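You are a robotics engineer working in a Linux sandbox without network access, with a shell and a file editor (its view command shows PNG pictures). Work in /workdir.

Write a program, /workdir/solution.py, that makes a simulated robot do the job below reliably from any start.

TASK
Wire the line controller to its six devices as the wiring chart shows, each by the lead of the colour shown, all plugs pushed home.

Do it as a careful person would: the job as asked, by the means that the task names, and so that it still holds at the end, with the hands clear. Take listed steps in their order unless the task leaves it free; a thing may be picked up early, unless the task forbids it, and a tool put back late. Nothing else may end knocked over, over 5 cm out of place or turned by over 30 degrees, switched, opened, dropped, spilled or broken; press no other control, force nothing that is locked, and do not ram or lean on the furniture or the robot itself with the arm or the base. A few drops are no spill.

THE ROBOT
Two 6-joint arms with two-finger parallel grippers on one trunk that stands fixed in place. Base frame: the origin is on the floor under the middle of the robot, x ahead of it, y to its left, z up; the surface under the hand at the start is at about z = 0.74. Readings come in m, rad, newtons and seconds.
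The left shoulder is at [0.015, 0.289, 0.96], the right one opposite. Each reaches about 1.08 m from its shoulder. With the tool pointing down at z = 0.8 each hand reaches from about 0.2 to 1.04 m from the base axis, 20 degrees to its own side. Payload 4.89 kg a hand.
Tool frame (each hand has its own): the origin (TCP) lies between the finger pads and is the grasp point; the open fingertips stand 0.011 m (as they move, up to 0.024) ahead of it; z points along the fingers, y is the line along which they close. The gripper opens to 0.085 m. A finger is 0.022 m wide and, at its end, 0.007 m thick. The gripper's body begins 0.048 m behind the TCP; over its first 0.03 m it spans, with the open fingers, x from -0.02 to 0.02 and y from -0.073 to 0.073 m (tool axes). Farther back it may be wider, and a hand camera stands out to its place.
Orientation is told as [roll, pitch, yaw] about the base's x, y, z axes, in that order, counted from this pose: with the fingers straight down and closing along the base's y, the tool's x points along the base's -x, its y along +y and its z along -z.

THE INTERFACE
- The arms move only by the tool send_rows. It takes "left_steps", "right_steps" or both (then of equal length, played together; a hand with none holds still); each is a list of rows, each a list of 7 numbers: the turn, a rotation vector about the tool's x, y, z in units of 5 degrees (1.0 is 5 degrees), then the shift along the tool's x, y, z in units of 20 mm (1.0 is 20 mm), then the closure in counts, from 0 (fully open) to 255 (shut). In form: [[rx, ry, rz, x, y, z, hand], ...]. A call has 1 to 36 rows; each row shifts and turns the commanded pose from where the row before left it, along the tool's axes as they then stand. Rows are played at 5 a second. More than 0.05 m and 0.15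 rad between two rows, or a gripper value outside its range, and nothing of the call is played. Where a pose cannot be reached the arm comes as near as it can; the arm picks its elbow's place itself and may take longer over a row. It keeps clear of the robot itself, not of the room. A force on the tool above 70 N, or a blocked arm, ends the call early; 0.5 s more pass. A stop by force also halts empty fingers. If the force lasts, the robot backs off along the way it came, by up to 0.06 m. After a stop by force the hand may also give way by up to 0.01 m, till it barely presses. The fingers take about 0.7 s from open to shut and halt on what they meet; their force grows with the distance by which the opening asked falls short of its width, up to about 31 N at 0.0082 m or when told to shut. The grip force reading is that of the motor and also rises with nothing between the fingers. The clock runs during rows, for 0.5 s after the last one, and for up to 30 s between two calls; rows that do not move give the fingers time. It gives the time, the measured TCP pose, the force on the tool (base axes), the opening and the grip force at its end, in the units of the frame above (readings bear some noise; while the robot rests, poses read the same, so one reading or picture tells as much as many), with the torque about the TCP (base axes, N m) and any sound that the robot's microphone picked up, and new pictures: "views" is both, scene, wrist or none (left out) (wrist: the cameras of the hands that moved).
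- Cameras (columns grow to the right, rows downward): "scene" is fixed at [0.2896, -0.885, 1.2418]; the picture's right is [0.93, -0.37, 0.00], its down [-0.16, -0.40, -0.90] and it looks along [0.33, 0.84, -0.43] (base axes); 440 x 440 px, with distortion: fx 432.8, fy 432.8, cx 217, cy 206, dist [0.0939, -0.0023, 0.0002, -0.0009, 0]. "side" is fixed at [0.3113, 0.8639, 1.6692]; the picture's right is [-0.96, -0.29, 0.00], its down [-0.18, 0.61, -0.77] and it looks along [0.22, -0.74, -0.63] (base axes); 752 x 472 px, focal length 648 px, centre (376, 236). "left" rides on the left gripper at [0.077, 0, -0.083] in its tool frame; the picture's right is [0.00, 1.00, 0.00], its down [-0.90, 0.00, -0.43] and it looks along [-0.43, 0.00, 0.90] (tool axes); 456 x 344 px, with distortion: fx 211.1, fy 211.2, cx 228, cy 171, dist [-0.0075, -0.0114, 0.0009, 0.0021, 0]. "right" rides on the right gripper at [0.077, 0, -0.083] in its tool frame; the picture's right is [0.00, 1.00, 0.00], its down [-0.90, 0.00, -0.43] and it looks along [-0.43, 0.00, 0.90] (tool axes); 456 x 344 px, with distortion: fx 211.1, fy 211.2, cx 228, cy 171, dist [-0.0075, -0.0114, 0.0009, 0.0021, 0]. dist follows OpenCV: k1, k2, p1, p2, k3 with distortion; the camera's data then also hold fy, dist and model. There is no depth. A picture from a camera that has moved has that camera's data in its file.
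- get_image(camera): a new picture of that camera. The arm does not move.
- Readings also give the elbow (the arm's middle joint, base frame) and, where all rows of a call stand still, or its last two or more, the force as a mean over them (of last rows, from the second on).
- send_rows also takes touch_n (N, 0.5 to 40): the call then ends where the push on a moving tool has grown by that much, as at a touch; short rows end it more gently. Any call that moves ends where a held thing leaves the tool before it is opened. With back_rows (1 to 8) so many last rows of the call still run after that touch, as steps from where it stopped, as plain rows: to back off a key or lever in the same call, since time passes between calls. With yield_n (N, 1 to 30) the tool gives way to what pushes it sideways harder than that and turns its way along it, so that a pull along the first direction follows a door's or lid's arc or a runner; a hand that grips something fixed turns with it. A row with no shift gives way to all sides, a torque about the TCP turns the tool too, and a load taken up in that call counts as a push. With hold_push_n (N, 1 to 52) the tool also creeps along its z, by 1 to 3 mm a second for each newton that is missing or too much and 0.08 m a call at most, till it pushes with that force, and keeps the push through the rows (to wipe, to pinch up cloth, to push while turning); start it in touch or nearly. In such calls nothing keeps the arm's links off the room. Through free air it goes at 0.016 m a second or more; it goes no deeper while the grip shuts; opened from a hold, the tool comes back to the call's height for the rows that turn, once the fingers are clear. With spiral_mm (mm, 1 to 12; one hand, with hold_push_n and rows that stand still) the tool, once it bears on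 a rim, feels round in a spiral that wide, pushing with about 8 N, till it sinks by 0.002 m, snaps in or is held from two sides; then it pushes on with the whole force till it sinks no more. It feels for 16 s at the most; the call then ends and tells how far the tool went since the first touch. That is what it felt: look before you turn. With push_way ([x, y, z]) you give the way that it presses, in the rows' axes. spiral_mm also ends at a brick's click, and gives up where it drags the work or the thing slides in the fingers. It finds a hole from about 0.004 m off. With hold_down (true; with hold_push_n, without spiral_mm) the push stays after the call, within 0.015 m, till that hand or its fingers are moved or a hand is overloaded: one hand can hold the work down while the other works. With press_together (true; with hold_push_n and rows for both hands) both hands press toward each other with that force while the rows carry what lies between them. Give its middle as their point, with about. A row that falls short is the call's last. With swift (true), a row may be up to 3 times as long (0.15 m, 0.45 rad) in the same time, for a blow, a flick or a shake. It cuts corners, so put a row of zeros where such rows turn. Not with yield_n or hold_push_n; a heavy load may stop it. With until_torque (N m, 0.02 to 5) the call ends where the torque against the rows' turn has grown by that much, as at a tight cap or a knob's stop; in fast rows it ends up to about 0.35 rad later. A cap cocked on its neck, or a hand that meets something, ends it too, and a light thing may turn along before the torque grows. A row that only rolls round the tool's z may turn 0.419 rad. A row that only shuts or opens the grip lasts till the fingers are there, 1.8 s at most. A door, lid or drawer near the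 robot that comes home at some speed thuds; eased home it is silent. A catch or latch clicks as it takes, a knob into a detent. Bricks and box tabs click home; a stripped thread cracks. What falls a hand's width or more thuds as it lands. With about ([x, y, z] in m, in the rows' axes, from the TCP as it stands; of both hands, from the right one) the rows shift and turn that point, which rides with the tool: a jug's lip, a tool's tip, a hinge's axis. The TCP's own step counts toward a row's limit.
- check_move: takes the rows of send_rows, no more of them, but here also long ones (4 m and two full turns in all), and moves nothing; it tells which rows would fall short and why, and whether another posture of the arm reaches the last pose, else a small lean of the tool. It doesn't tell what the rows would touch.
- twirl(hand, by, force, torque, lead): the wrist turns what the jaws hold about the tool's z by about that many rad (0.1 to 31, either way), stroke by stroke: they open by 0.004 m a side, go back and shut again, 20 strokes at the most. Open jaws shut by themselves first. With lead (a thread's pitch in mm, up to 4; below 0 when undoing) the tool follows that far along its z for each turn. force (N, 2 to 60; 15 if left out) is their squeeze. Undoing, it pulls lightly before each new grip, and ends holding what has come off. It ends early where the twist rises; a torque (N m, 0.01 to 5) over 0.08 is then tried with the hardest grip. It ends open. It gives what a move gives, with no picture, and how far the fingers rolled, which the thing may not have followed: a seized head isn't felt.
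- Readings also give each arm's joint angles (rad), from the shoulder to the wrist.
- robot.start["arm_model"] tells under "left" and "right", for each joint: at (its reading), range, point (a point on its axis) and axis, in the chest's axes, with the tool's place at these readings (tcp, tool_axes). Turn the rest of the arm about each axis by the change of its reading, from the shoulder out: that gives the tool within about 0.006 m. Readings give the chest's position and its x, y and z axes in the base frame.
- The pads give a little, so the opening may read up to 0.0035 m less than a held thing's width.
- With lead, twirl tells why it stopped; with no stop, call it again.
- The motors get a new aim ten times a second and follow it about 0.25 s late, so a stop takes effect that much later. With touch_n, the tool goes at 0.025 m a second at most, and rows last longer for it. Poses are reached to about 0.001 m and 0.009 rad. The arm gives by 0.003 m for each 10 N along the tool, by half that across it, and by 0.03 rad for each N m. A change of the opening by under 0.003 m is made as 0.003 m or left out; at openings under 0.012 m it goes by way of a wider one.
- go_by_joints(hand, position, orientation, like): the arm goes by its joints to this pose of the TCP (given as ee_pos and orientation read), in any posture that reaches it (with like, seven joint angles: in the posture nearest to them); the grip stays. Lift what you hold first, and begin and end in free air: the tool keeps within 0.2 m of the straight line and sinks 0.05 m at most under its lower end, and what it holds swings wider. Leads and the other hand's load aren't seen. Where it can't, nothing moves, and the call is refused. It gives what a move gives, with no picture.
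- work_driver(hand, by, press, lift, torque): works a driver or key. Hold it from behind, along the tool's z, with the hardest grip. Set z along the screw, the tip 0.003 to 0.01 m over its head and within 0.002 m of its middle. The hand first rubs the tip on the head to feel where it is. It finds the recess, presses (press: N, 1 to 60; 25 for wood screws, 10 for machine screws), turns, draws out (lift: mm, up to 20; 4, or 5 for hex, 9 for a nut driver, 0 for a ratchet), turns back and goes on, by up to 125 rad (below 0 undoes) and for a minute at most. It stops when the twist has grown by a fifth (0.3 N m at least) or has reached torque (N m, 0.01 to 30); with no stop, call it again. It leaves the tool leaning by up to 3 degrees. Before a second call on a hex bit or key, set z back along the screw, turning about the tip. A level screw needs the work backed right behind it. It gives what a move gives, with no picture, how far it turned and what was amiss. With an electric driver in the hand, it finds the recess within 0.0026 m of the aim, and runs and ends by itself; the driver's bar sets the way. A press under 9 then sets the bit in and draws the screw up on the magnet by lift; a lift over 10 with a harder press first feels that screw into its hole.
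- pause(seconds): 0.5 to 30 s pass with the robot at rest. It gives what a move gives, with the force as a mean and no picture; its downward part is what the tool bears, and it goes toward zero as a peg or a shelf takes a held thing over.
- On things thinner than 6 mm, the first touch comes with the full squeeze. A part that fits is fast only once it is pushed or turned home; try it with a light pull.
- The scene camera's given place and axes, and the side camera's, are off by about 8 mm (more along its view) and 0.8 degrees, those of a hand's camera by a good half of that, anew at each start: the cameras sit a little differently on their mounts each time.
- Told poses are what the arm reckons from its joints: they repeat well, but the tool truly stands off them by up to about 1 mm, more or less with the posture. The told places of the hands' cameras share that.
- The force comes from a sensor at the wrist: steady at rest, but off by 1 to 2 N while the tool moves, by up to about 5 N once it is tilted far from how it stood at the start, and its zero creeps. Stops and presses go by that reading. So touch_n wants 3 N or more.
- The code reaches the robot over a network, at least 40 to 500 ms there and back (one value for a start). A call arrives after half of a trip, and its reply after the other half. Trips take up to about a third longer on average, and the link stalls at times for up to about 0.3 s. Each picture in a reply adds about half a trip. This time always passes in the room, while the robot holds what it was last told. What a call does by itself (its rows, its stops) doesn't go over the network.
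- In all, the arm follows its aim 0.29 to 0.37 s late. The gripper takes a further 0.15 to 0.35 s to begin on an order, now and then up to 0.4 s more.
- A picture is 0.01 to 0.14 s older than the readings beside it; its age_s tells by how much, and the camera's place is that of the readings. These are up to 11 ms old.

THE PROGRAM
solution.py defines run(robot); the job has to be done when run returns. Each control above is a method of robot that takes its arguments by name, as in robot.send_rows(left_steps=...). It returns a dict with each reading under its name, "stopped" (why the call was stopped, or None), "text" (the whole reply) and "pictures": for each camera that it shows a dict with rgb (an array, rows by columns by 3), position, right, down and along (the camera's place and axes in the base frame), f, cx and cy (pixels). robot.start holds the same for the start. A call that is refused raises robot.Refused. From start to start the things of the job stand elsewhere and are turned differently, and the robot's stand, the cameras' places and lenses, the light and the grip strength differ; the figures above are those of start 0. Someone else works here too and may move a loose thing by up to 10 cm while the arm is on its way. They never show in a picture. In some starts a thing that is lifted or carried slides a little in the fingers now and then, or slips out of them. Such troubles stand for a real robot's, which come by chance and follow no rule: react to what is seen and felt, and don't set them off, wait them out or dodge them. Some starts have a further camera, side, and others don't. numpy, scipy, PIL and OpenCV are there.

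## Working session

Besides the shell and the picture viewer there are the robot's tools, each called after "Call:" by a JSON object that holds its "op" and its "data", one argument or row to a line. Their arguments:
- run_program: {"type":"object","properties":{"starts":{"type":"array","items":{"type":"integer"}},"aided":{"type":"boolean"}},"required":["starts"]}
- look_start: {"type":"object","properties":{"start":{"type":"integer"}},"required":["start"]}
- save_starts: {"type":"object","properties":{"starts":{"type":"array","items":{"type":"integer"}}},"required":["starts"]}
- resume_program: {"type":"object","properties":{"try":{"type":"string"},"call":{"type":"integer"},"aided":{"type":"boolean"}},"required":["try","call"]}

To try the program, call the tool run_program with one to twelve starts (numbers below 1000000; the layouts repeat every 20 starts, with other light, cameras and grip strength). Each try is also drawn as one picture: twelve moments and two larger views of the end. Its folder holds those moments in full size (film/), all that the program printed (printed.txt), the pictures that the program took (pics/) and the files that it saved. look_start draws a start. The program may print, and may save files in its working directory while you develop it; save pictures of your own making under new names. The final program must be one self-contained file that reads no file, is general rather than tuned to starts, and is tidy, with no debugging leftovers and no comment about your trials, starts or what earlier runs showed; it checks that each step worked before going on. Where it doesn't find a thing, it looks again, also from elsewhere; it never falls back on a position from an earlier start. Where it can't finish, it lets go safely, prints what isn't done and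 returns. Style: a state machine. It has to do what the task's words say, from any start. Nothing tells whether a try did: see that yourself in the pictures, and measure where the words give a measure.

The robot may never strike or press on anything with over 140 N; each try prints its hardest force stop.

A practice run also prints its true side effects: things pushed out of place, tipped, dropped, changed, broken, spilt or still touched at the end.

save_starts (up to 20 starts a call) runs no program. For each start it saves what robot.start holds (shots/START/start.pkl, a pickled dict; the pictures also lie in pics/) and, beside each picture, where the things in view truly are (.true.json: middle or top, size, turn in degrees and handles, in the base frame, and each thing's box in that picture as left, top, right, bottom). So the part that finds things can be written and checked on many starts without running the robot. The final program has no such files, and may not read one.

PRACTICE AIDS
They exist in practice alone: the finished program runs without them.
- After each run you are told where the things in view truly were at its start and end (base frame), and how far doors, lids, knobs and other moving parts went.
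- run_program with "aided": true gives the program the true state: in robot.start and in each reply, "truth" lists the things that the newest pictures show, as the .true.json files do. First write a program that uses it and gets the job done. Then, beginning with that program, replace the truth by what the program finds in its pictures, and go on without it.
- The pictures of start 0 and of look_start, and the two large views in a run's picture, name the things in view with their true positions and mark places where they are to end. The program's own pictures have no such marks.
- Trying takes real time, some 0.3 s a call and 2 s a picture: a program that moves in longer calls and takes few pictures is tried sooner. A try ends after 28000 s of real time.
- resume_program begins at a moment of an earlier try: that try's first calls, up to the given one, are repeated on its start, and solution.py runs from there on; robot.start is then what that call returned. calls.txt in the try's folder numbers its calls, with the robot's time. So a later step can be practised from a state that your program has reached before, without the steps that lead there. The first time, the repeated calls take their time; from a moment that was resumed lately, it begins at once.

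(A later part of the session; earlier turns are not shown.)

Call:
{"op": "run_program", "data": {
  "starts": [304,306,307,309,310,312,315,318,323,322,333,336]
}}

```text
start 304: the program ran to its end; ended at 1140 s after 534 calls; force stops 0; side effects: none; picture: runs/030_start304/film.png
truly, at the start (base frame, m): red lead middle [0.551, 0.165, 0.743]; red plug middle [0.46, 0.157, 0.746], turned -118.0 degrees; red plug middle [0.445, 0.129, 0.746], turned -118.0 degrees; white lead middle [0.758, -0.324, 0.743]; white plug middle [0.644, -0.331, 0.746], turned -79.0 degrees; white plug middle [0.65, -0.363, 0.746], turned -79.0 degrees; blue lead middle [0.57, 0.074, 0.766]; blue plug middle [0.473, 0.026, 0.746], turned -51.0 degrees; blue plug middle [0.493, 0.001, 0.746], turned -51.0 degrees; yellow lead middle [0.788, -0.422, 0.743]; yellow plug middle [0.677, -0.398, 0.746], turned -94.0 degrees; yellow plug middle [0.674, -0.43, 0.746], turned -94.0 degrees; purple lead middle [0.643, 0.114, 0.743]; purple plug middle [0.53, 0.133, 0.746], turned -92.0 degrees; purple plug middle [0.529, 0.102, 0.746], turned -92.0 degrees; orange lead middle [0.568, -0.283, 0.744]
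truly, at the end (base frame, m): red lead middle [0.674, 0.007, 0.806]; red plug middle [0.749, 0.015, 0.802], turned 29.0 degrees; red plug middle [0.629, -0.058, 0.788], turned 150.0 degrees; white lead middle [0.724, 0.054, 0.817]; white plug middle [0.749, -0.025, 0.802], turned -41.0 degrees; white plug middle [0.63, 0.048, 0.788], turned -66.0 degrees; blue lead middle [0.735, -0.126, 0.813]; blue plug middle [0.629, -0.164, 0.788], turned -79.0 degrees; blue plug middle [0.749, -0.065, 0.802], turned 67.0 degrees; yellow lead middle [0.712, -0.014, 0.85]; yellow plug middle [0.749, -0.105, 0.802], turned -57.0 degrees; yellow plug middle [0.629, -0.006, 0.788], turned -64.0 degrees; purple lead middle [0.736, -0.163, 0.812]; purple plug middle [0.629, -0.218, 0.788], turned -46.0 degrees; purple plug middle [0.749, -0.145, 0.802], turned 175.0 degrees; orange lead middle [0.694, -0.102, 0.826]
chart: port 1 red to device 3, port 2 white to device 1, port 3 blue to device 5, port 4 yellow to device 2, port 5 purple to device 6, port 6 orange to device 4
12 of 12 plugs are seen to be home
END 1140 filled [0, 1, 2, 3, 4, 5, 6, 7, 8, 9, 10, 11] looks [3, 2, 3, 2, 3, 4]

start 306: the program ran to its end; ended at 1165 s after 584 calls; force stops 0; side effects: none; picture: runs/030_start306/film.png
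truly, at the start (base frame, m): red lead middle [0.525, 0.247, 0.743]; red plug middle [0.412, 0.269, 0.746], turned -93.0 degrees; red plug middle [0.411, 0.237, 0.746], turned -92.0 degrees; white lead middle [0.532, -0.172, 0.743]; white plug middle [0.416, -0.183, 0.746], turned -57.0 degrees; white plug middle [0.433, -0.209, 0.746], turned -57.0 degrees; blue lead middle [0.563, 0.197, 0.745]; blue plug middle [0.455, 0.187, 0.746], turned 96.0 degrees; blue plug middle [0.452, 0.159, 0.746], turned 116.0 degrees; yellow lead middle [0.583, -0.339, 0.743]; yellow plug middle [0.474, -0.305, 0.746], turned -99.0 degrees; yellow plug middle [0.469, -0.336, 0.746], turned -99.0 degrees; purple lead middle [0.589, 0.343, 0.743]; purple plug middle [0.475, 0.327, 0.746], turned -74.0 degrees; purple plug middle [0.484, 0.296, 0.746], turned -74.0 degrees; orange lead middle [0.744, -0.197, 0.743]
truly, at the end (base frame, m): red lead middle [0.625, 0.131, 0.857]; red plug middle [0.699, 0.115, 0.802], turned 157.0 degrees; red plug middle [0.579, 0.042, 0.788], turned -124.0 degrees; white lead middle [0.621, 0.075, 0.814]; white plug middle [0.699, 0.075, 0.802], turned -21.0 degrees; white plug middle [0.579, 0.148, 0.788], turned -151.0 degrees; blue lead middle [0.64, 0.035, 0.825]; blue plug middle [0.699, 0.035, 0.802], turned -116.0 degrees; blue plug middle [0.579, -0.064, 0.788], turned -169.0 degrees; yellow lead middle [0.607, 0.064, 0.831]; yellow plug middle [0.579, 0.095, 0.788], turned -66.0 degrees; yellow plug middle [0.699, -0.005, 0.802], turned 153.0 degrees; purple lead middle [0.639, -0.083, 0.819]; purple plug middle [0.699, -0.045, 0.802], turned 176.0 degrees; purple plug middle [0.579, -0.117, 0.788], turned -98.0 degrees; orange lead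 middle [0.614, -0.088, 0.814]
chart: port 1 red to device 3, port 2 white to device 1, port 3 blue to device 5, port 4 yellow to device 2, port 5 purple to device 6, port 6 orange to device 4
12 of 12 plugs are seen to be home
END 1165 filled [0, 1, 2, 3, 4, 5, 6, 7, 8, 9, 10, 11] looks [2, 4, 5, 3, 2, 3]

start 307: the program ran to its end; ended at 1026 s after 507 calls; force stops 0; side effects: none; picture: runs/030_start307/film.png
truly, at the start (base frame, m): red lead middle [0.601, 0.22, 0.743]; red plug middle [0.487, 0.233, 0.746], turned -89.0 degrees; red plug middle [0.488, 0.201, 0.746], turned -89.0 degrees; white lead middle [0.599, -0.248, 0.743]; white plug middle [0.494, -0.215, 0.746], turned -63.0 degrees; white plug middle [0.509, -0.244, 0.746], turned -63.0 degrees; blue lead middle [0.816, 0.168, 0.743]; blue plug middle [0.713, 0.193, 0.746], turned -66.0 degrees; blue plug middle [0.725, 0.164, 0.746], turned -66.0 degrees; yellow lead middle [0.818, -0.467, 0.743]; yellow plug middle [0.716, -0.432, 0.746], turned -115.0 degrees; yellow plug middle [0.702, -0.461, 0.746], turned -115.0 degrees; purple lead middle [0.711, 0.286, 0.743]; purple plug middle [0.6, 0.256, 0.746], turned -67.0 degrees; purple plug middle [0.613, 0.227, 0.746], turned -66.0 degrees; orange lead middle [0.586, -0.182, 0.744]
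truly, at the end (base frame, m): red lead middle [0.737, 0.031, 0.81]; red plug middle [0.799, 0.065, 0.802], turned 159.0 degrees; red plug middle [0.679, -0.008, 0.788], turned -133.0 degrees; white lead middle [0.704, 0.039, 0.814]; white plug middle [0.68, 0.098, 0.789], turned -80.0 degrees; white plug middle [0.799, 0.025, 0.802], turned -148.0 degrees; blue lead middle [0.768, -0.064, 0.823]; blue plug middle [0.679, -0.114, 0.788], turned -114.0 degrees; blue plug middle [0.799, -0.015, 0.802], turned 12.0 degrees; yellow lead middle [0.774, 0.033, 0.847]; yellow plug middle [0.799, -0.055, 0.802], turned -75.0 degrees; yellow plug middle [0.679, 0.044, 0.788], turned -63.0 degrees; purple lead middle [0.778, -0.113, 0.813]; purple plug middle [0.679, -0.167, 0.788], turned -116.0 degrees; purple plug middle [0.799, -0.095, 0.802], turned 85.0 degrees; orange lead middle [0.698, -0.108, 0.826]
chart: port 1 red to device 3, port 2 white to device 1, port 3 blue to device 5, port 4 yellow to device 2, port 5 purple to device 6, port 6 orange to device 4
12 of 12 plugs are seen to be home
END 1026 filled [0, 1, 2, 3, 4, 5, 6, 7, 8, 9, 10, 11] looks [2, 5, 2, 2, 2, 3]

start 309: the program ran to its end; ended at 1199 s after 560 calls; force stops 0; side effects: none; picture: runs/030_start309/film.png
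truly, at the start (base frame, m): red lead middle [0.534, 0.297, 0.744]; red plug middle [0.427, 0.258, 0.746], turned -60.0 degrees; red plug middle [0.442, 0.23, 0.746], turned -60.0 degrees; white lead middle [0.626, -0.249, 0.743]; white plug middle [0.513, -0.233, 0.746], turned -90.0 degrees; white plug middle [0.513, -0.265, 0.746], turned -90.0 degrees; blue lead middle [0.591, 0.144, 0.761]; blue plug middle [0.488, 0.156, 0.746], turned -91.0 degrees; blue plug middle [0.487, 0.125, 0.746], turned -92.0 degrees; yellow lead middle [0.771, -0.422, 0.743]; yellow plug middle [0.666, -0.378, 0.746], turned -105.0 degrees; yellow plug middle [0.658, -0.409, 0.746], turned -105.0 degrees; purple lead middle [0.668, 0.366, 0.743]; purple plug middle [0.56, 0.327, 0.746], turned -62.0 degrees; purple plug middle [0.575, 0.299, 0.746], turned -62.0 degrees; orange lead middle [0.544, -0.143, 0.744]
truly, at the end (base frame, m): red lead middle [0.732, 0.083, 0.811]; red plug middle [0.629, 0.041, 0.788], turned -132.0 degrees; red plug middle [0.749, 0.116, 0.802], turned 80.0 degrees; white lead middle [0.735, 0.121, 0.825]; white plug middle [0.629, 0.148, 0.788], turned -56.0 degrees; white plug middle [0.749, 0.075, 0.802], turned 169.0 degrees; blue lead middle [0.724, -0.032, 0.808]; blue plug middle [0.629, -0.064, 0.788], turned -87.0 degrees; blue plug middle [0.749, 0.035, 0.802], turned 61.0 degrees; yellow lead middle [0.701, 0.09, 0.845]; yellow plug middle [0.749, -0.004, 0.802], turned 2.0 degrees; yellow plug middle [0.629, 0.095, 0.788], turned -77.0 degrees; purple lead middle [0.73, -0.063, 0.814]; purple plug middle [0.629, -0.117, 0.788], turned -107.0 degrees; purple plug middle [0.749, -0.045, 0.802], turned 59.0 degrees; orange lead middle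 [0.657, -0.04, 0.815]
chart: port 1 red to device 3, port 2 white to device 1, port 3 blue to device 5, port 4 yellow to device 2, port 5 purple to device 6, port 6 orange to device 4
12 of 12 plugs are seen to be home
END 1198 filled [0, 1, 2, 3, 4, 5, 6, 7, 8, 9, 10, 11] looks [2, 2, 4, 2, 2, 7]

start 310: the program ran to its end; ended at 920 s after 472 calls; force stops 0; side effects: none; picture: runs/030_start310/film.png
truly, at the start (base frame, m): red lead middle [0.664, 0.296, 0.743]; red plug middle [0.556, 0.335, 0.746], turned -102.0 degrees; red plug middle [0.549, 0.304, 0.746], turned -102.0 degrees; white lead middle [0.593, -0.25, 0.744]; white plug middle [0.483, -0.28, 0.746], turned -62.0 degrees; white plug middle [0.498, -0.308, 0.746], turned -62.0 degrees; blue lead middle [0.567, 0.168, 0.745]; blue plug middle [0.503, 0.12, 0.746], turned -102.0 degrees; blue plug middle [0.496, 0.089, 0.746], turned -102.0 degrees; yellow lead middle [0.778, -0.442, 0.743]; yellow plug middle [0.693, -0.366, 0.746], turned -124.0 degrees; yellow plug middle [0.675, -0.393, 0.746], turned -124.0 degrees; purple lead middle [0.637, 0.23, 0.743]; purple plug middle [0.526, 0.258, 0.746], turned -96.0 degrees; purple plug middle [0.522, 0.226, 0.746], turned -96.0 degrees; orange lead middle [0.713, -0.263, 0.743]
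truly, at the end (base frame, m): red lead middle [0.731, 0.046, 0.813]; red plug middle [0.629, -0.008, 0.788], turned -115.0 degrees; red plug middle [0.749, 0.065, 0.802], turned 81.0 degrees; white lead middle [0.721, 0.093, 0.817]; white plug middle [0.629, 0.097, 0.788], turned -56.0 degrees; white plug middle [0.749, 0.026, 0.803], turned 172.0 degrees; blue lead middle [0.734, -0.095, 0.809]; blue plug middle [0.749, -0.015, 0.802], turned -170.0 degrees; blue plug middle [0.63, -0.114, 0.788], turned 84.0 degrees; yellow lead middle [0.718, 0.039, 0.843]; yellow plug middle [0.749, -0.055, 0.802], turned -81.0 degrees; yellow plug middle [0.629, 0.044, 0.788], turned -67.0 degrees; purple lead middle [0.694, -0.144, 0.824]; purple plug middle [0.749, -0.094, 0.802], turned -170.0 degrees; purple plug middle [0.629, -0.167, 0.788], turned -104.0 degrees; orange lead middle [0.716, -0.059, 0.818]
chart: port 1 red to device 3, port 2 white to device 1, port 3 blue to device 5, port 4 yellow to device 2, port 5 purple to device 6, port 6 orange to device 4
12 of 12 plugs are seen to be home
END 920 filled [0, 1, 2, 3, 4, 5, 6, 7, 8, 9, 10, 11] looks [2, 2, 3, 2, 2, 2]

start 312: the program ran to its end; ended at 1230 s after 585 calls; force stops 0; side effects: none; picture: runs/030_start312/film.png
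truly, at the start (base frame, m): red lead middle [0.822, 0.39, 0.743]; red plug middle [0.712, 0.358, 0.746], turned -66.0 degrees; red plug middle [0.725, 0.329, 0.746], turned -66.0 degrees; white lead middle [0.667, -0.258, 0.743]; white plug middle [0.553, -0.244, 0.746], turned -89.0 degrees; white plug middle [0.554, -0.276, 0.746], turned -89.0 degrees; blue lead middle [0.612, 0.051, 0.776]; blue plug middle [0.543, 0.132, 0.746], turned -125.0 degrees; blue plug middle [0.525, 0.106, 0.746], turned -125.0 degrees; yellow lead middle [0.807, -0.295, 0.743]; yellow plug middle [0.696, -0.322, 0.746], turned -68.0 degrees; yellow plug middle [0.708, -0.352, 0.746], turned -68.0 degrees; purple lead middle [0.718, 0.218, 0.743]; purple plug middle [0.605, 0.235, 0.746], turned -90.0 degrees; purple plug middle [0.605, 0.203, 0.746], turned -90.0 degrees; orange lead middle [0.631, -0.156, 0.744]
truly, at the end (base frame, m): red lead middle [0.751, 0.123, 0.799]; red plug middle [0.679, 0.042, 0.788], turned -114.0 degrees; red plug middle [0.799, 0.116, 0.802], turned -8.0 degrees; white lead middle [0.778, 0.156, 0.821]; white plug middle [0.799, 0.076, 0.802], turned -60.0 degrees; white plug middle [0.68, 0.148, 0.788], turned -66.0 degrees; blue lead middle [0.78, -0.032, 0.811]; blue plug middle [0.679, -0.064, 0.788], turned -149.0 degrees; blue plug middle [0.799, 0.035, 0.802], turned -9.0 degrees; yellow lead middle [0.768, 0.087, 0.839]; yellow plug middle [0.679, 0.095, 0.788], turned -83.0 degrees; yellow plug middle [0.799, -0.005, 0.802], turned 156.0 degrees; purple lead middle [0.787, -0.065, 0.81]; purple plug middle [0.679, -0.117, 0.788], turned -66.0 degrees; purple plug middle [0.799, -0.044, 0.802], turned 173.0 degrees; orange lead middle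 [0.752, 0.0, 0.807]
chart: port 1 red to device 3, port 2 white to device 1, port 3 blue to device 5, port 4 yellow to device 2, port 5 purple to device 6, port 6 orange to device 4
12 of 12 plugs are seen to be home
END 1230 filled [0, 1, 2, 3, 4, 5, 6, 7, 8, 9, 10, 11] looks [2, 2, 4, 3, 3, 5]

start 315: the program ran to its end; ended at 988 s after 499 calls; force stops 0; side effects: none; picture: runs/030_start315/film.png
truly, at the start (base frame, m): red lead middle [0.583, 0.298, 0.743]; red plug middle [0.488, 0.363, 0.746], turned -116.0 degrees; red plug middle [0.474, 0.334, 0.746], turned -116.0 degrees; white lead middle [0.588, -0.212, 0.743]; white plug middle [0.488, -0.157, 0.746], turned -111.0 degrees; white plug middle [0.477, -0.187, 0.746], turned -111.0 degrees; blue lead middle [0.56, 0.22, 0.757]; blue plug middle [0.45, 0.204, 0.746], turned -73.0 degrees; blue plug middle [0.46, 0.173, 0.746], turned -73.0 degrees; yellow lead middle [0.803, -0.337, 0.743]; yellow plug middle [0.691, -0.313, 0.746], turned -94.0 degrees; yellow plug middle [0.689, -0.345, 0.746], turned -94.0 degrees; purple lead middle [0.711, 0.284, 0.743]; purple plug middle [0.617, 0.348, 0.746], turned -116.0 degrees; purple plug middle [0.603, 0.32, 0.746], turned -116.0 degrees; orange lead middle [0.559, -0.108, 0.744]
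truly, at the end (base frame, m): red lead middle [0.688, 0.18, 0.816]; red plug middle [0.749, 0.165, 0.802], turned 158.0 degrees; red plug middle [0.629, 0.092, 0.788], turned -130.0 degrees; white lead middle [0.723, 0.208, 0.825]; white plug middle [0.749, 0.125, 0.802], turned -88.0 degrees; white plug middle [0.629, 0.198, 0.788], turned -46.0 degrees; blue lead middle [0.728, 0.068, 0.821]; blue plug middle [0.749, 0.085, 0.802], turned 66.0 degrees; blue plug middle [0.629, -0.014, 0.788], turned -46.0 degrees; yellow lead middle [0.723, 0.134, 0.845]; yellow plug middle [0.629, 0.145, 0.788], turned -63.0 degrees; yellow plug middle [0.749, 0.045, 0.802], turned 172.0 degrees; purple lead middle [0.692, -0.039, 0.82]; purple plug middle [0.749, 0.005, 0.802], turned 172.0 degrees; purple plug middle [0.629, -0.068, 0.788], turned -103.0 degrees; orange lead middle [0.646, -0.023, 0.816]
chart: port 1 red to device 3, port 2 white to device 1, port 3 blue to device 5, port 4 yellow to device 2, port 5 purple to device 6, port 6 orange to device 4
12 of 12 plugs are seen to be home
END 988 filled [0, 1, 2, 3, 4, 5, 6, 7, 8, 9, 10, 11] looks [2, 2, 3, 3, 2, 3]

start 318: the program ran to its end; ended at 1004 s after 470 calls; force stops 0; side effects: none; picture: runs/030_start318/film.png
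truly, at the start (base frame, m): red lead middle [0.683, 0.295, 0.743]; red plug middle [0.608, 0.369, 0.746], turned -115.0 degrees; red plug middle [0.57, 0.346, 0.746], turned -123.0 degrees; white lead middle [0.736, -0.256, 0.743]; white plug middle [0.623, -0.238, 0.746], turned -91.0 degrees; white plug middle [0.623, -0.27, 0.746], turned -91.0 degrees; blue lead middle [0.675, 0.207, 0.743]; blue plug middle [0.564, 0.235, 0.746], turned -96.0 degrees; blue plug middle [0.56, 0.203, 0.746], turned -96.0 degrees; yellow lead middle [0.659, -0.357, 0.743]; yellow plug middle [0.547, -0.332, 0.746], turned -95.0 degrees; yellow plug middle [0.544, -0.364, 0.746], turned -95.0 degrees; purple lead middle [0.708, 0.249, 0.746]; purple plug middle [0.597, 0.283, 0.746], turned 72.0 degrees; purple plug middle [0.6, 0.252, 0.746], turned 94.0 degrees; orange lead middle [0.619, -0.182, 0.743]
truly, at the end (base frame, m): red lead middle [0.693, 0.114, 0.869]; red plug middle [0.749, 0.115, 0.802], turned 172.0 degrees; red plug middle [0.629, 0.042, 0.788], turned -114.0 degrees; white lead middle [0.726, 0.151, 0.814]; white plug middle [0.749, 0.076, 0.802], turned -63.0 degrees; white plug middle [0.629, 0.148, 0.788], turned -66.0 degrees; blue lead middle [0.741, -0.012, 0.81]; blue plug middle [0.629, -0.064, 0.788], turned -46.0 degrees; blue plug middle [0.749, 0.036, 0.802], turned -168.0 degrees; yellow lead middle [0.701, 0.084, 0.859]; yellow plug middle [0.749, -0.005, 0.802], turned -77.0 degrees; yellow plug middle [0.629, 0.095, 0.788], turned -82.0 degrees; purple lead middle [0.716, -0.064, 0.81]; purple plug middle [0.629, -0.117, 0.788], turned -117.0 degrees; purple plug middle [0.749, -0.045, 0.802], turned 122.0 degrees; orange lead middle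 [0.739, -0.031, 0.81]
chart: port 1 red to device 3, port 2 white to device 1, port 3 blue to device 5, port 4 yellow to device 2, port 5 purple to device 6, port 6 orange to device 4
12 of 12 plugs are seen to be home
END 1004 filled [0, 1, 2, 3, 4, 5, 6, 7, 8, 9, 10, 11] looks [2, 2, 3, 2, 2, 3]

start 323: the program ran to its end; ended at 1180 s after 552 calls; force stops 0; side effects: none; picture: runs/030_start323/film.png
truly, at the start (base frame, m): red lead middle [0.659, 0.11, 0.743]; red plug middle [0.545, 0.116, 0.746], turned -85.0 degrees; red plug middle [0.548, 0.084, 0.746], turned -85.0 degrees; white lead middle [0.587, -0.321, 0.746]; white plug middle [0.491, -0.261, 0.746], turned -84.0 degrees; white plug middle [0.495, -0.293, 0.746], turned -84.0 degrees; blue lead middle [0.617, 0.039, 0.743]; blue plug middle [0.532, 0.023, 0.746], turned -117.0 degrees; blue plug middle [0.518, -0.005, 0.746], turned -117.0 degrees; yellow lead middle [0.766, -0.476, 0.743]; yellow plug middle [0.652, -0.462, 0.746], turned -89.0 degrees; yellow plug middle [0.653, -0.494, 0.746], turned -89.0 degrees; purple lead middle [0.716, 0.209, 0.743]; purple plug middle [0.602, 0.195, 0.746], turned -75.0 degrees; purple plug middle [0.61, 0.164, 0.746], turned -75.0 degrees; orange lead middle [0.695, -0.336, 0.743]
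truly, at the end (base frame, m): red lead middle [0.762, -0.032, 0.8]; red plug middle [0.679, -0.108, 0.788], turned -133.0 degrees; red plug middle [0.799, -0.035, 0.802], turned -7.0 degrees; white lead middle [0.716, -0.008, 0.823]; white plug middle [0.799, -0.075, 0.802], turned -114.0 degrees; white plug middle [0.679, -0.002, 0.788], turned -81.0 degrees; blue lead middle [0.732, -0.142, 0.795]; blue plug middle [0.679, -0.215, 0.788], turned -115.0 degrees; blue plug middle [0.799, -0.115, 0.802], turned 174.0 degrees; yellow lead middle [0.759, -0.064, 0.846]; yellow plug middle [0.799, -0.155, 0.802], turned -40.0 degrees; yellow plug middle [0.679, -0.055, 0.788], turned -82.0 degrees; purple lead middle [0.734, -0.186, 0.819]; purple plug middle [0.799, -0.195, 0.802], turned -166.0 degrees; purple plug middle [0.679, -0.267, 0.788], turned -117.0 degrees; orange lead middle [0.79, -0.199, 0.822]
chart: port 1 red to device 3, port 2 white to device 1, port 3 blue to device 5, port 4 yellow to device 2, port 5 purple to device 6, port 6 orange to device 4
12 of 12 plugs are seen to be home
END 1180 filled [0, 1, 2, 3, 4, 5, 6, 7, 8, 9, 10, 11] looks [3, 5, 3, 2, 2, 4]

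start 322: the program ran to its end; ended at 1244 s after 563 calls; force stops 1, the hardest at 70 N; side effects: none; picture: runs/030_start322/film.png
truly, at the start (base frame, m): red lead middle [0.528, 0.233, 0.743]; red plug middle [0.416, 0.207, 0.746], turned -69.0 degrees; red plug middle [0.428, 0.177, 0.746], turned -69.0 degrees; white lead middle [0.531, -0.234, 0.764]; white plug middle [0.424, -0.239, 0.746], turned -82.0 degrees; white plug middle [0.429, -0.271, 0.746], turned -82.0 degrees; blue lead middle [0.545, 0.044, 0.775]; blue plug middle [0.445, 0.074, 0.746], turned -95.0 degrees; blue plug middle [0.443, 0.043, 0.746], turned -95.0 degrees; yellow lead middle [0.726, -0.404, 0.743]; yellow plug middle [0.616, -0.436, 0.746], turned -66.0 degrees; yellow plug middle [0.629, -0.465, 0.746], turned -66.0 degrees; purple lead middle [0.622, 0.122, 0.743]; purple plug middle [0.512, 0.154, 0.746], turned -99.0 degrees; purple plug middle [0.508, 0.123, 0.746], turned -99.0 degrees; orange lead middle [0.694, -0.293, 0.743]
truly, at the end (base frame, m): red lead middle [0.68, -0.005, 0.812]; red plug middle [0.579, -0.058, 0.788], turned -114.0 degrees; red plug middle [0.699, 0.015, 0.802], turned 82.0 degrees; white lead middle [0.661, 0.051, 0.823]; white plug middle [0.699, -0.025, 0.802], turned -76.0 degrees; white plug middle [0.579, 0.048, 0.788], turned -101.0 degrees; blue lead middle [0.642, -0.065, 0.832]; blue plug middle [0.579, -0.165, 0.788], turned -11.0 degrees; blue plug middle [0.699, -0.065, 0.802], turned 68.0 degrees; yellow lead middle [0.668, -0.015, 0.843]; yellow plug middle [0.699, -0.105, 0.802], turned -57.0 degrees; yellow plug middle [0.579, -0.006, 0.788], turned -83.0 degrees; purple lead middle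 [0.675, -0.157, 0.814]; purple plug middle [0.579, -0.217, 0.788], turned -99.0 degrees; purple plug middle [0.699, -0.145, 0.802], turned 84.0 degrees; orange lead middle [0.654, -0.108, 0.826]
chart: port 1 red to device 3, port 2 white to device 1, port 3 blue to device 5, port 4 yellow to device 2, port 5 purple to device 6, port 6 orange to device 4
mishap: stopped in row 6 (right hand): the force on the tool passed its limit at 70 N (the readings are from after the stop); the commanded pose is now the measured one
12 of 12 plugs are seen to be home
END 1244 filled [0, 1, 2, 3, 4, 5, 6, 7, 8, 9, 10, 11] looks [2, 5, 4, 2, 2, 2]

start 333: the program ran to its end; ended at 1055 s after 528 calls; force stops 0; side effects: none; picture: runs/030_start333/film.png
truly, at the start (base frame, m): red lead middle [0.588, 0.243, 0.743]; red plug middle [0.474, 0.256, 0.746], turned -89.0 degrees; red plug middle [0.475, 0.224, 0.746], turned -89.0 degrees; white lead middle [0.57, -0.225, 0.765]; white plug middle [0.468, -0.262, 0.746], turned -56.0 degrees; white plug middle [0.486, -0.288, 0.746], turned -56.0 degrees; blue lead middle [0.593, 0.048, 0.762]; blue plug middle [0.492, 0.053, 0.746], turned -89.0 degrees; blue plug middle [0.492, 0.022, 0.746], turned -92.0 degrees; yellow lead middle [0.677, -0.341, 0.744]; yellow plug middle [0.562, -0.381, 0.746], turned -64.0 degrees; yellow plug middle [0.594, -0.407, 0.746], turned -67.0 degrees; purple lead middle [0.747, 0.234, 0.743]; purple plug middle [0.639, 0.195, 0.746], turned -62.0 degrees; purple plug middle [0.654, 0.167, 0.746], turned -62.0 degrees; orange lead middle [0.694, -0.309, 0.743]
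truly, at the end (base frame, m): red lead middle [0.699, 0.023, 0.799]; red plug middle [0.629, -0.058, 0.788], turned -115.0 degrees; red plug middle [0.749, 0.015, 0.802], turned -8.0 degrees; white lead middle [0.723, 0.049, 0.828]; white plug middle [0.63, 0.048, 0.788], turned -66.0 degrees; white plug middle [0.749, -0.025, 0.802], turned 173.0 degrees; blue lead middle [0.719, -0.15, 0.816]; blue plug middle [0.629, -0.164, 0.788], turned -79.0 degrees; blue plug middle [0.749, -0.066, 0.802], turned 65.0 degrees; yellow lead middle [0.724, -0.017, 0.847]; yellow plug middle [0.629, -0.006, 0.788], turned -83.0 degrees; yellow plug middle [0.749, -0.104, 0.803], turned 146.0 degrees; purple lead middle [0.696, -0.183, 0.819]; purple plug middle [0.749, -0.145, 0.802], turned -165.0 degrees; purple plug middle [0.629, -0.217, 0.788], turned -98.0 degrees; orange lead middle [0.708, -0.104, 0.826]
chart: port 1 red to device 3, port 2 white to device 1, port 3 blue to device 5, port 4 yellow to device 2, port 5 purple to device 6, port 6 orange to device 4
12 of 12 plugs are seen to be home
END 1055 filled [0, 1, 2, 3, 4, 5, 6, 7, 8, 9, 10, 11] looks [2, 3, 4, 2, 2, 3]

start 336: the program ran to its end; ended at 1181 s after 590 calls; force stops 0; side effects: none; picture: runs/030_start336/film.png
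truly, at the start (base frame, m): red lead middle [0.627, 0.382, 0.743]; red plug middle [0.514, 0.399, 0.746], turned -90.0 degrees; red plug middle [0.513, 0.367, 0.746], turned -90.0 degrees; white lead middle [0.661, -0.175, 0.743]; white plug middle [0.547, -0.172, 0.746], turned -58.0 degrees; white plug middle [0.563, -0.199, 0.746], turned -58.0 degrees; blue lead middle [0.592, 0.229, 0.743]; blue plug middle [0.52, 0.195, 0.746], turned -108.0 degrees; blue plug middle [0.511, 0.165, 0.746], turned -108.0 degrees; yellow lead middle [0.806, -0.338, 0.743]; yellow plug middle [0.718, -0.266, 0.746], turned -121.0 degrees; yellow plug middle [0.701, -0.293, 0.746], turned -121.0 degrees; purple lead middle [0.644, 0.328, 0.743]; purple plug middle [0.529, 0.335, 0.746], turned -86.0 degrees; purple plug middle [0.532, 0.303, 0.746], turned -86.0 degrees; orange lead middle [0.627, -0.105, 0.744]
truly, at the end (base frame, m): red lead middle [0.762, 0.167, 0.8]; red plug middle [0.679, 0.092, 0.788], turned -132.0 degrees; red plug middle [0.799, 0.165, 0.802], turned -8.0 degrees; white lead middle [0.698, 0.156, 0.823]; white plug middle [0.679, 0.197, 0.789], turned -83.0 degrees; white plug middle [0.799, 0.125, 0.802], turned 173.0 degrees; blue lead middle [0.734, 0.016, 0.797]; blue plug middle [0.679, -0.015, 0.788], turned -98.0 degrees; blue plug middle [0.799, 0.085, 0.802], turned -20.0 degrees; yellow lead middle [0.708, 0.127, 0.825]; yellow plug middle [0.799, 0.046, 0.802], turned -42.0 degrees; yellow plug middle [0.679, 0.145, 0.788], turned -62.0 degrees; purple lead middle [0.769, -0.054, 0.816]; purple plug middle [0.679, -0.067, 0.788], turned -115.0 degrees; purple plug middle [0.799, 0.005, 0.802], turned 142.0 degrees; orange lead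 middle [0.774, 0.033, 0.818]
chart: port 1 red to device 3, port 2 white to device 1, port 3 blue to device 5, port 4 yellow to device 2, port 5 purple to device 6, port 6 orange to device 4
12 of 12 plugs are seen to be home
END 1180 filled [0, 1, 2, 3, 4, 5, 6, 7, 8, 9, 10, 11] looks [2, 4, 5, 3, 3, 4]
```

```bash
cd /workdir; cp -r src src_030
grep -B22 -A16 "passed its limit\|passed $" runs/030_start322/log.txt | cut -c1-190 | head -70; for d in runs/030_*; do grep "note rises" $d/log.txt | python -c "
import sys,re,numpy as np
for l in sys.stdin:
    d=eval(l[l.index('{'):]); print('$d'[-3:],' '.join(f'{np.median(v[:5]):.1f}/{len(v)}' if v else f'-' for k,v in sorted(d.items())))"; done; grep -c "== back_off" runs/030_*/log.txt runs/027_*/log.txt | sed 's/.*start//; s/.log.txt//' | tr '\n' ' '; grep -h "heard" runs/030_*/log.txt runs/027_*/log.txt | grep -o "heard[^']*" | sort | uniq -c
```

```text
304 0.2/8 -0.8/8 -0.2/8 -0.8/7 -0.4/8 -0.4/8 0.0/6 -0.8/5 0.0/3 -0.6/5 0.0/7 -0.8/5
306 -0.4/11 0.4/9 1.0/8 -0.4/14 0.4/6 0.0/12 0.4/8 0.2/3 0.4/11 -0.2/8 0.2/14 0.4/9
307 0.8/6 0.2/4 0.4/5 0.6/3 -0.2/5 0.1/4 0.5/4 0.0/4 1.0/5 -0.2/5 0.7/4 0.3/4
309 0.0/14 0.2/14 0.6/15 0.2/15 0.0/14 0.6/15 0.2/2 0.2/1 0.2/15 0.6/3 0.4/11 0.4/8
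310 0.0/5 -0.4/5 0.2/5 0.0/5 0.4/5 0.0/5 0.4/3 -0.2/3 0.1/4 0.4/4 0.8/3 0.0/5
312 0.6/15 0.4/15 0.0/15 0.0/15 -0.4/15 0.0/14 0.4/12 0.2/15 0.1/2 1.0/14 0.6/5 -0.2/14
315 0.0/9 0.2/9 -0.2/9 0.2/9 0.4/7 0.2/3 -0.2/7 -0.4/8 -0.2/9 -0.2/9 -0.2/9 0.0/7
318 -0.2/3 -0.4/3 0.2/3 0.0/3 0.0/3 0.2/3 -0.2/3 -0.6/3 0.2/3 -0.2/3 -0.2/3 -0.2/3
322 -0.4/14 -0.4/14 0.0/15 0.0/15 0.0/15 0.2/15 0.2/4 -0.2/7 1.0/9 0.1/2 0.0/11 -0.2/12
323 0.8/3 -0.6/6 0.0/6 -0.2/6 0.4/6 0.0/6 -0.2/3 0.0/5 -0.4/5 -0.4/5 0.4/6 0.2/6
333 0.2/14 0.0/14 0.0/14 0.2/14 -0.2/14 0.2/14 -0.2/12 -0.8/6 0.0/10 -0.4/3 1.2/9 -0.2/8
336 0.4/10 0.4/13 0.2/14 0.0/15 0.2/4 -0.4/15 0.4/11 -0.2/3 0.6/7 0.6/6 0.0/5 0.2/10
304:0 306:0 307:1 309:0 310:2 312:2 315:0 318:0 322:0 323:0 333:0 336:1 200:0 201:0 202:4 203:9 205:1 208:1 211:0 213:0 214:1 216:0 217:1 219:0     288 heard: snap
      1 heard: thud
```

```bash
cd /workdir; ls; grep -n "== recover" runs/030_start322/log.txt; grep -l thud runs/0{27,30}_*/log.txt; wc -l src/*.py
```

```text
dev
pics
runs
shots
solution.py
src
src_013
src_015
src_016
src_021
src_025
src_027
src_030
start0
tmp
226:[332] == recover white right call 147
runs/030_start318/log.txt
   56 src/a_head.py
  102 src/b_view.py
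  133 src/c_board.py
  181 src/d_leads.py
   73 src/e_chart.py
  177 src/f_arm.py
   94 src/g_plan.py
  659 src/h_job.py
 1475 total
```

```bash
cd /workdir; sed -n 205,250p runs/030_start322/log.txt | cut -c1-260; echo; grep -n -B8 -A6 thud runs/030_start318/log.txt | cut -c1-260
```

```text
   #134 302.5 r [ 0.6995 -0.0039  0.8188] y90 t-45 e[0.1 0.2 0.1] F[-3.   4.   1.2] g0.0115  
[302] == leave_plug red right call 134
   #135 304.9 r [ 0.6995 -0.0037  0.8179] y90 t-45 e[ 0.   0.2 -0.9] F[-2.4  3.8 -1.2] g0.0269  
   #136 307.5 r [ 0.6992 -0.0535  0.9976] y90 t-45 e[-0.3 -0.3  0.2] F[-2.6  3.8 -2.3] g0.0269  
[308] == next_plug red right call 136
[308] == find_plug white right call 136
   #137 314.6 r [ 0.3597 -0.2983  0.8904] y-90 t11 e[-0.1  0.7  0.7] F[-1.   0.8 -0.3] g0.0851  
[315] view 138
[315] option [('Plug', 0.8, -0.99), ('Plug', 0.0, -0.49), ('Cord', 0.0, -0.09), ('Cord', 0.0, -0.06)]
[315] == take_plug white right call 138
   #139 317.7 r [ 0.521  -0.2686  0.8728] y-81 t45 e[-0.  -0.8 -0.6] F[-2.6  4.  -2. ] g0.0205  
[318] view 140
   #141 320.9 r [ 0.3726 -0.2903  0.8238] y-81 t45 e[-0.3  0.9  0.4] F[-2.6  3.6 -1.6] g0.0205  
[321] view 142
[321] second look [-0.5  0.8] 2.3 0.99 p 4 2
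   #143 323.0 r [ 0.3683 -0.2627  0.7834] y-79 t45 e[-0.3 -0.3  0.2] F[-2.4  4.4 -1.2] g0.0205  
   #144 326.3 r [ 0.3689 -0.263   0.7645] y-79 t45 e[ 0.3 -0.6  5.3] F[-2.2  3.8 -1. ] g0.0205 stopped in row 12 (right hand): the force on the tool change 
[326] touch at -0.7
   #145 327.6 r [ 0.3688 -0.2628  0.768 ] y-79 t45 e[-0.1  0.2  0.5] F[-2.9  3.6 -2.1] g0.0205  
   #146 329.8 r [ 0.3688 -0.2628  0.768 ] y-79 t45 e[0. 0. 0.] F[-2.8  3.5 -1.6] g0.0122  
   #147 331.7 r [ 0.3693 -0.2637  0.7648] y-79 t45 e[ 0.4 -0.7  9.3] F[-2.6  4.1 -1.7] g0.0115 stopped in row 6 (right hand): the force on the tool passed  
[332] == recover white right call 147
   #148 333.9 r [ 0.3692 -0.2636  0.7648] y-79 t46 e[-0.1  0.1  0. ] F[-2.6  4.3 -1.6] g0.0208  
   #149 336.5 r [ 0.369  -0.2637  0.8045] y-79 t46 e[-0.2 -0.1 -0.3] F[-2.9  4.  -2.2] g0.0208  
   #150 338.3 r [ 0.369  -0.2636  0.8045] y-79 t46 e[0.  0.1 0. ] F[-2.7  3.6 -2.2] g0.0208  
   #151 339.9 r [ 0.3692 -0.2633  0.88  ] y-79 t46 e[0.2 0.3 0. ] F[-2.5  3.9 -2.8] g0.0208  
[340] == next_plug white right call 151
[340] == find_plug white right call 151
   #152 344.1 l [0.6234 0.1149 0.9856] y0 t9 e[-0.7  0.6 -0.3] F[-0.9  0.4 -0.2] g0.0851  
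   #152 344.1 r [ 0.6248 -0.4266  0.9856] y0 t9 e[ 0.6 -0.9 -0.3] F[-0.7  0.8  0.5] g0.0851  
[344] view 153
[344] view 154
   #155 347.9 l [0.4245 0.1139 0.9859] y0 t9 e[ 0.4 -0.3  0. ] F[ 0.2 -0.1  0.2] g0.0851  
   #155 347.9 r [ 0.424 -0.425  0.986] y0 t9 e[-0.2  0.8  0.1] F[-0.1  0.3  0.7] g0.0851  
[348] view 156
[348] view 157
[348] scan [('white', [0.366, -0.246], 0.99), ('white', [0.372, -0.645], 0.98)]
   #158 352.8 l [0.3607 0.6008 1.0801] y0 t0 e[0.7 0.8 0.1] F[ 0.3  0.4 -0.4] g0.0851  
   #159 356.8 r [ 0.3753 -0.298   0.8902] y-79 t11 e[-0.6 -0.2  0.5] F[-1.1  1.9  0.4] g0.0851  
[357] view 160
[357] option [('Plug', 0.8, -0.99), ('Plug', 0.0, -0.49), ('Cord', 0.0, -0.05), ('Cord', 0.0, -0.01)]
[357] == take_plug white right call 160
   #161 359.9 r [ 0.5221 -0.2653  0.8725] y-80 t45 e[ 0.1 -0.1 -0.9] F[-2.2  4.  -1.6] g0.0205  
[360] view 162
   #163 362.9 r [ 0.3743 -0.2922  0.8243] y-80 t45 e[-0.1 -0.   0.9] F[-2.2  3.9 -1.6] g0.0205  
[363] view 164

61-   #42 75.3 l [0.584  0.3369 0.7649] y-33 t45 e[ 0.3 -0.5  6.3] F[ 1.  -0.2  0.2] g0.0205 stopped in row 12 (left hand): the force on the tool changed 
62-[75] touch at 0.3
63-   #43 76.3 l [0.584  0.3369 0.7649] y-33 t45 e[ 0.   0.  -0.5] F[ 0.8 -0.5  0.3] g0.0205  
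64-   #44 78.4 l [0.584  0.3368 0.765 ] y-33 t45 e[ 0.  -0.1  0.1] F[ 0.6 -0.7  0.7] g0.0115  
65-[78] held [-0.0015  0.      0.0252] [0.7071 0.     0.7071] 0.0115
66-   #45 79.8 l [0.5836 0.337  0.7951] y-33 t45 e[-0.4  0.2  0.1] F[ 1.2  0.  -0.2] g0.0115  
67-[80] view 46
68-[80] == carry_to_device red left call 46
69:   #47 83.5 l [0.5848 0.3369 1.2804] y-33 t0 e[ 1.2 -0.1  0.4] F[ 0.8  0.1 -1. ] g0.0115  ['heard: thud']
70-   #48 88.6 l [ 0.3623 -0.0455  1.2364] y-109 t-45 e[-0.6  0.6 -0.4] F[0.  1.4 0.1] g0.0115  
71-   #49 93.6 l [0.6017 0.0446 0.8974] y-34 t-45 e[-0.1 -1.1  0.4] F[-0.4  1.  -1.6] g0.0115  
72-[94] == line_up red left call 49
73-   #50 95.3 l [0.6033 0.0598 0.8536] y-34 t-45 e[ 0.2  0.5 -0.8] F[-0.6  0.4 -0.9] g0.0115  
74-[95] view 51
75-[95] slide -0.0014 94.0 24.0
```

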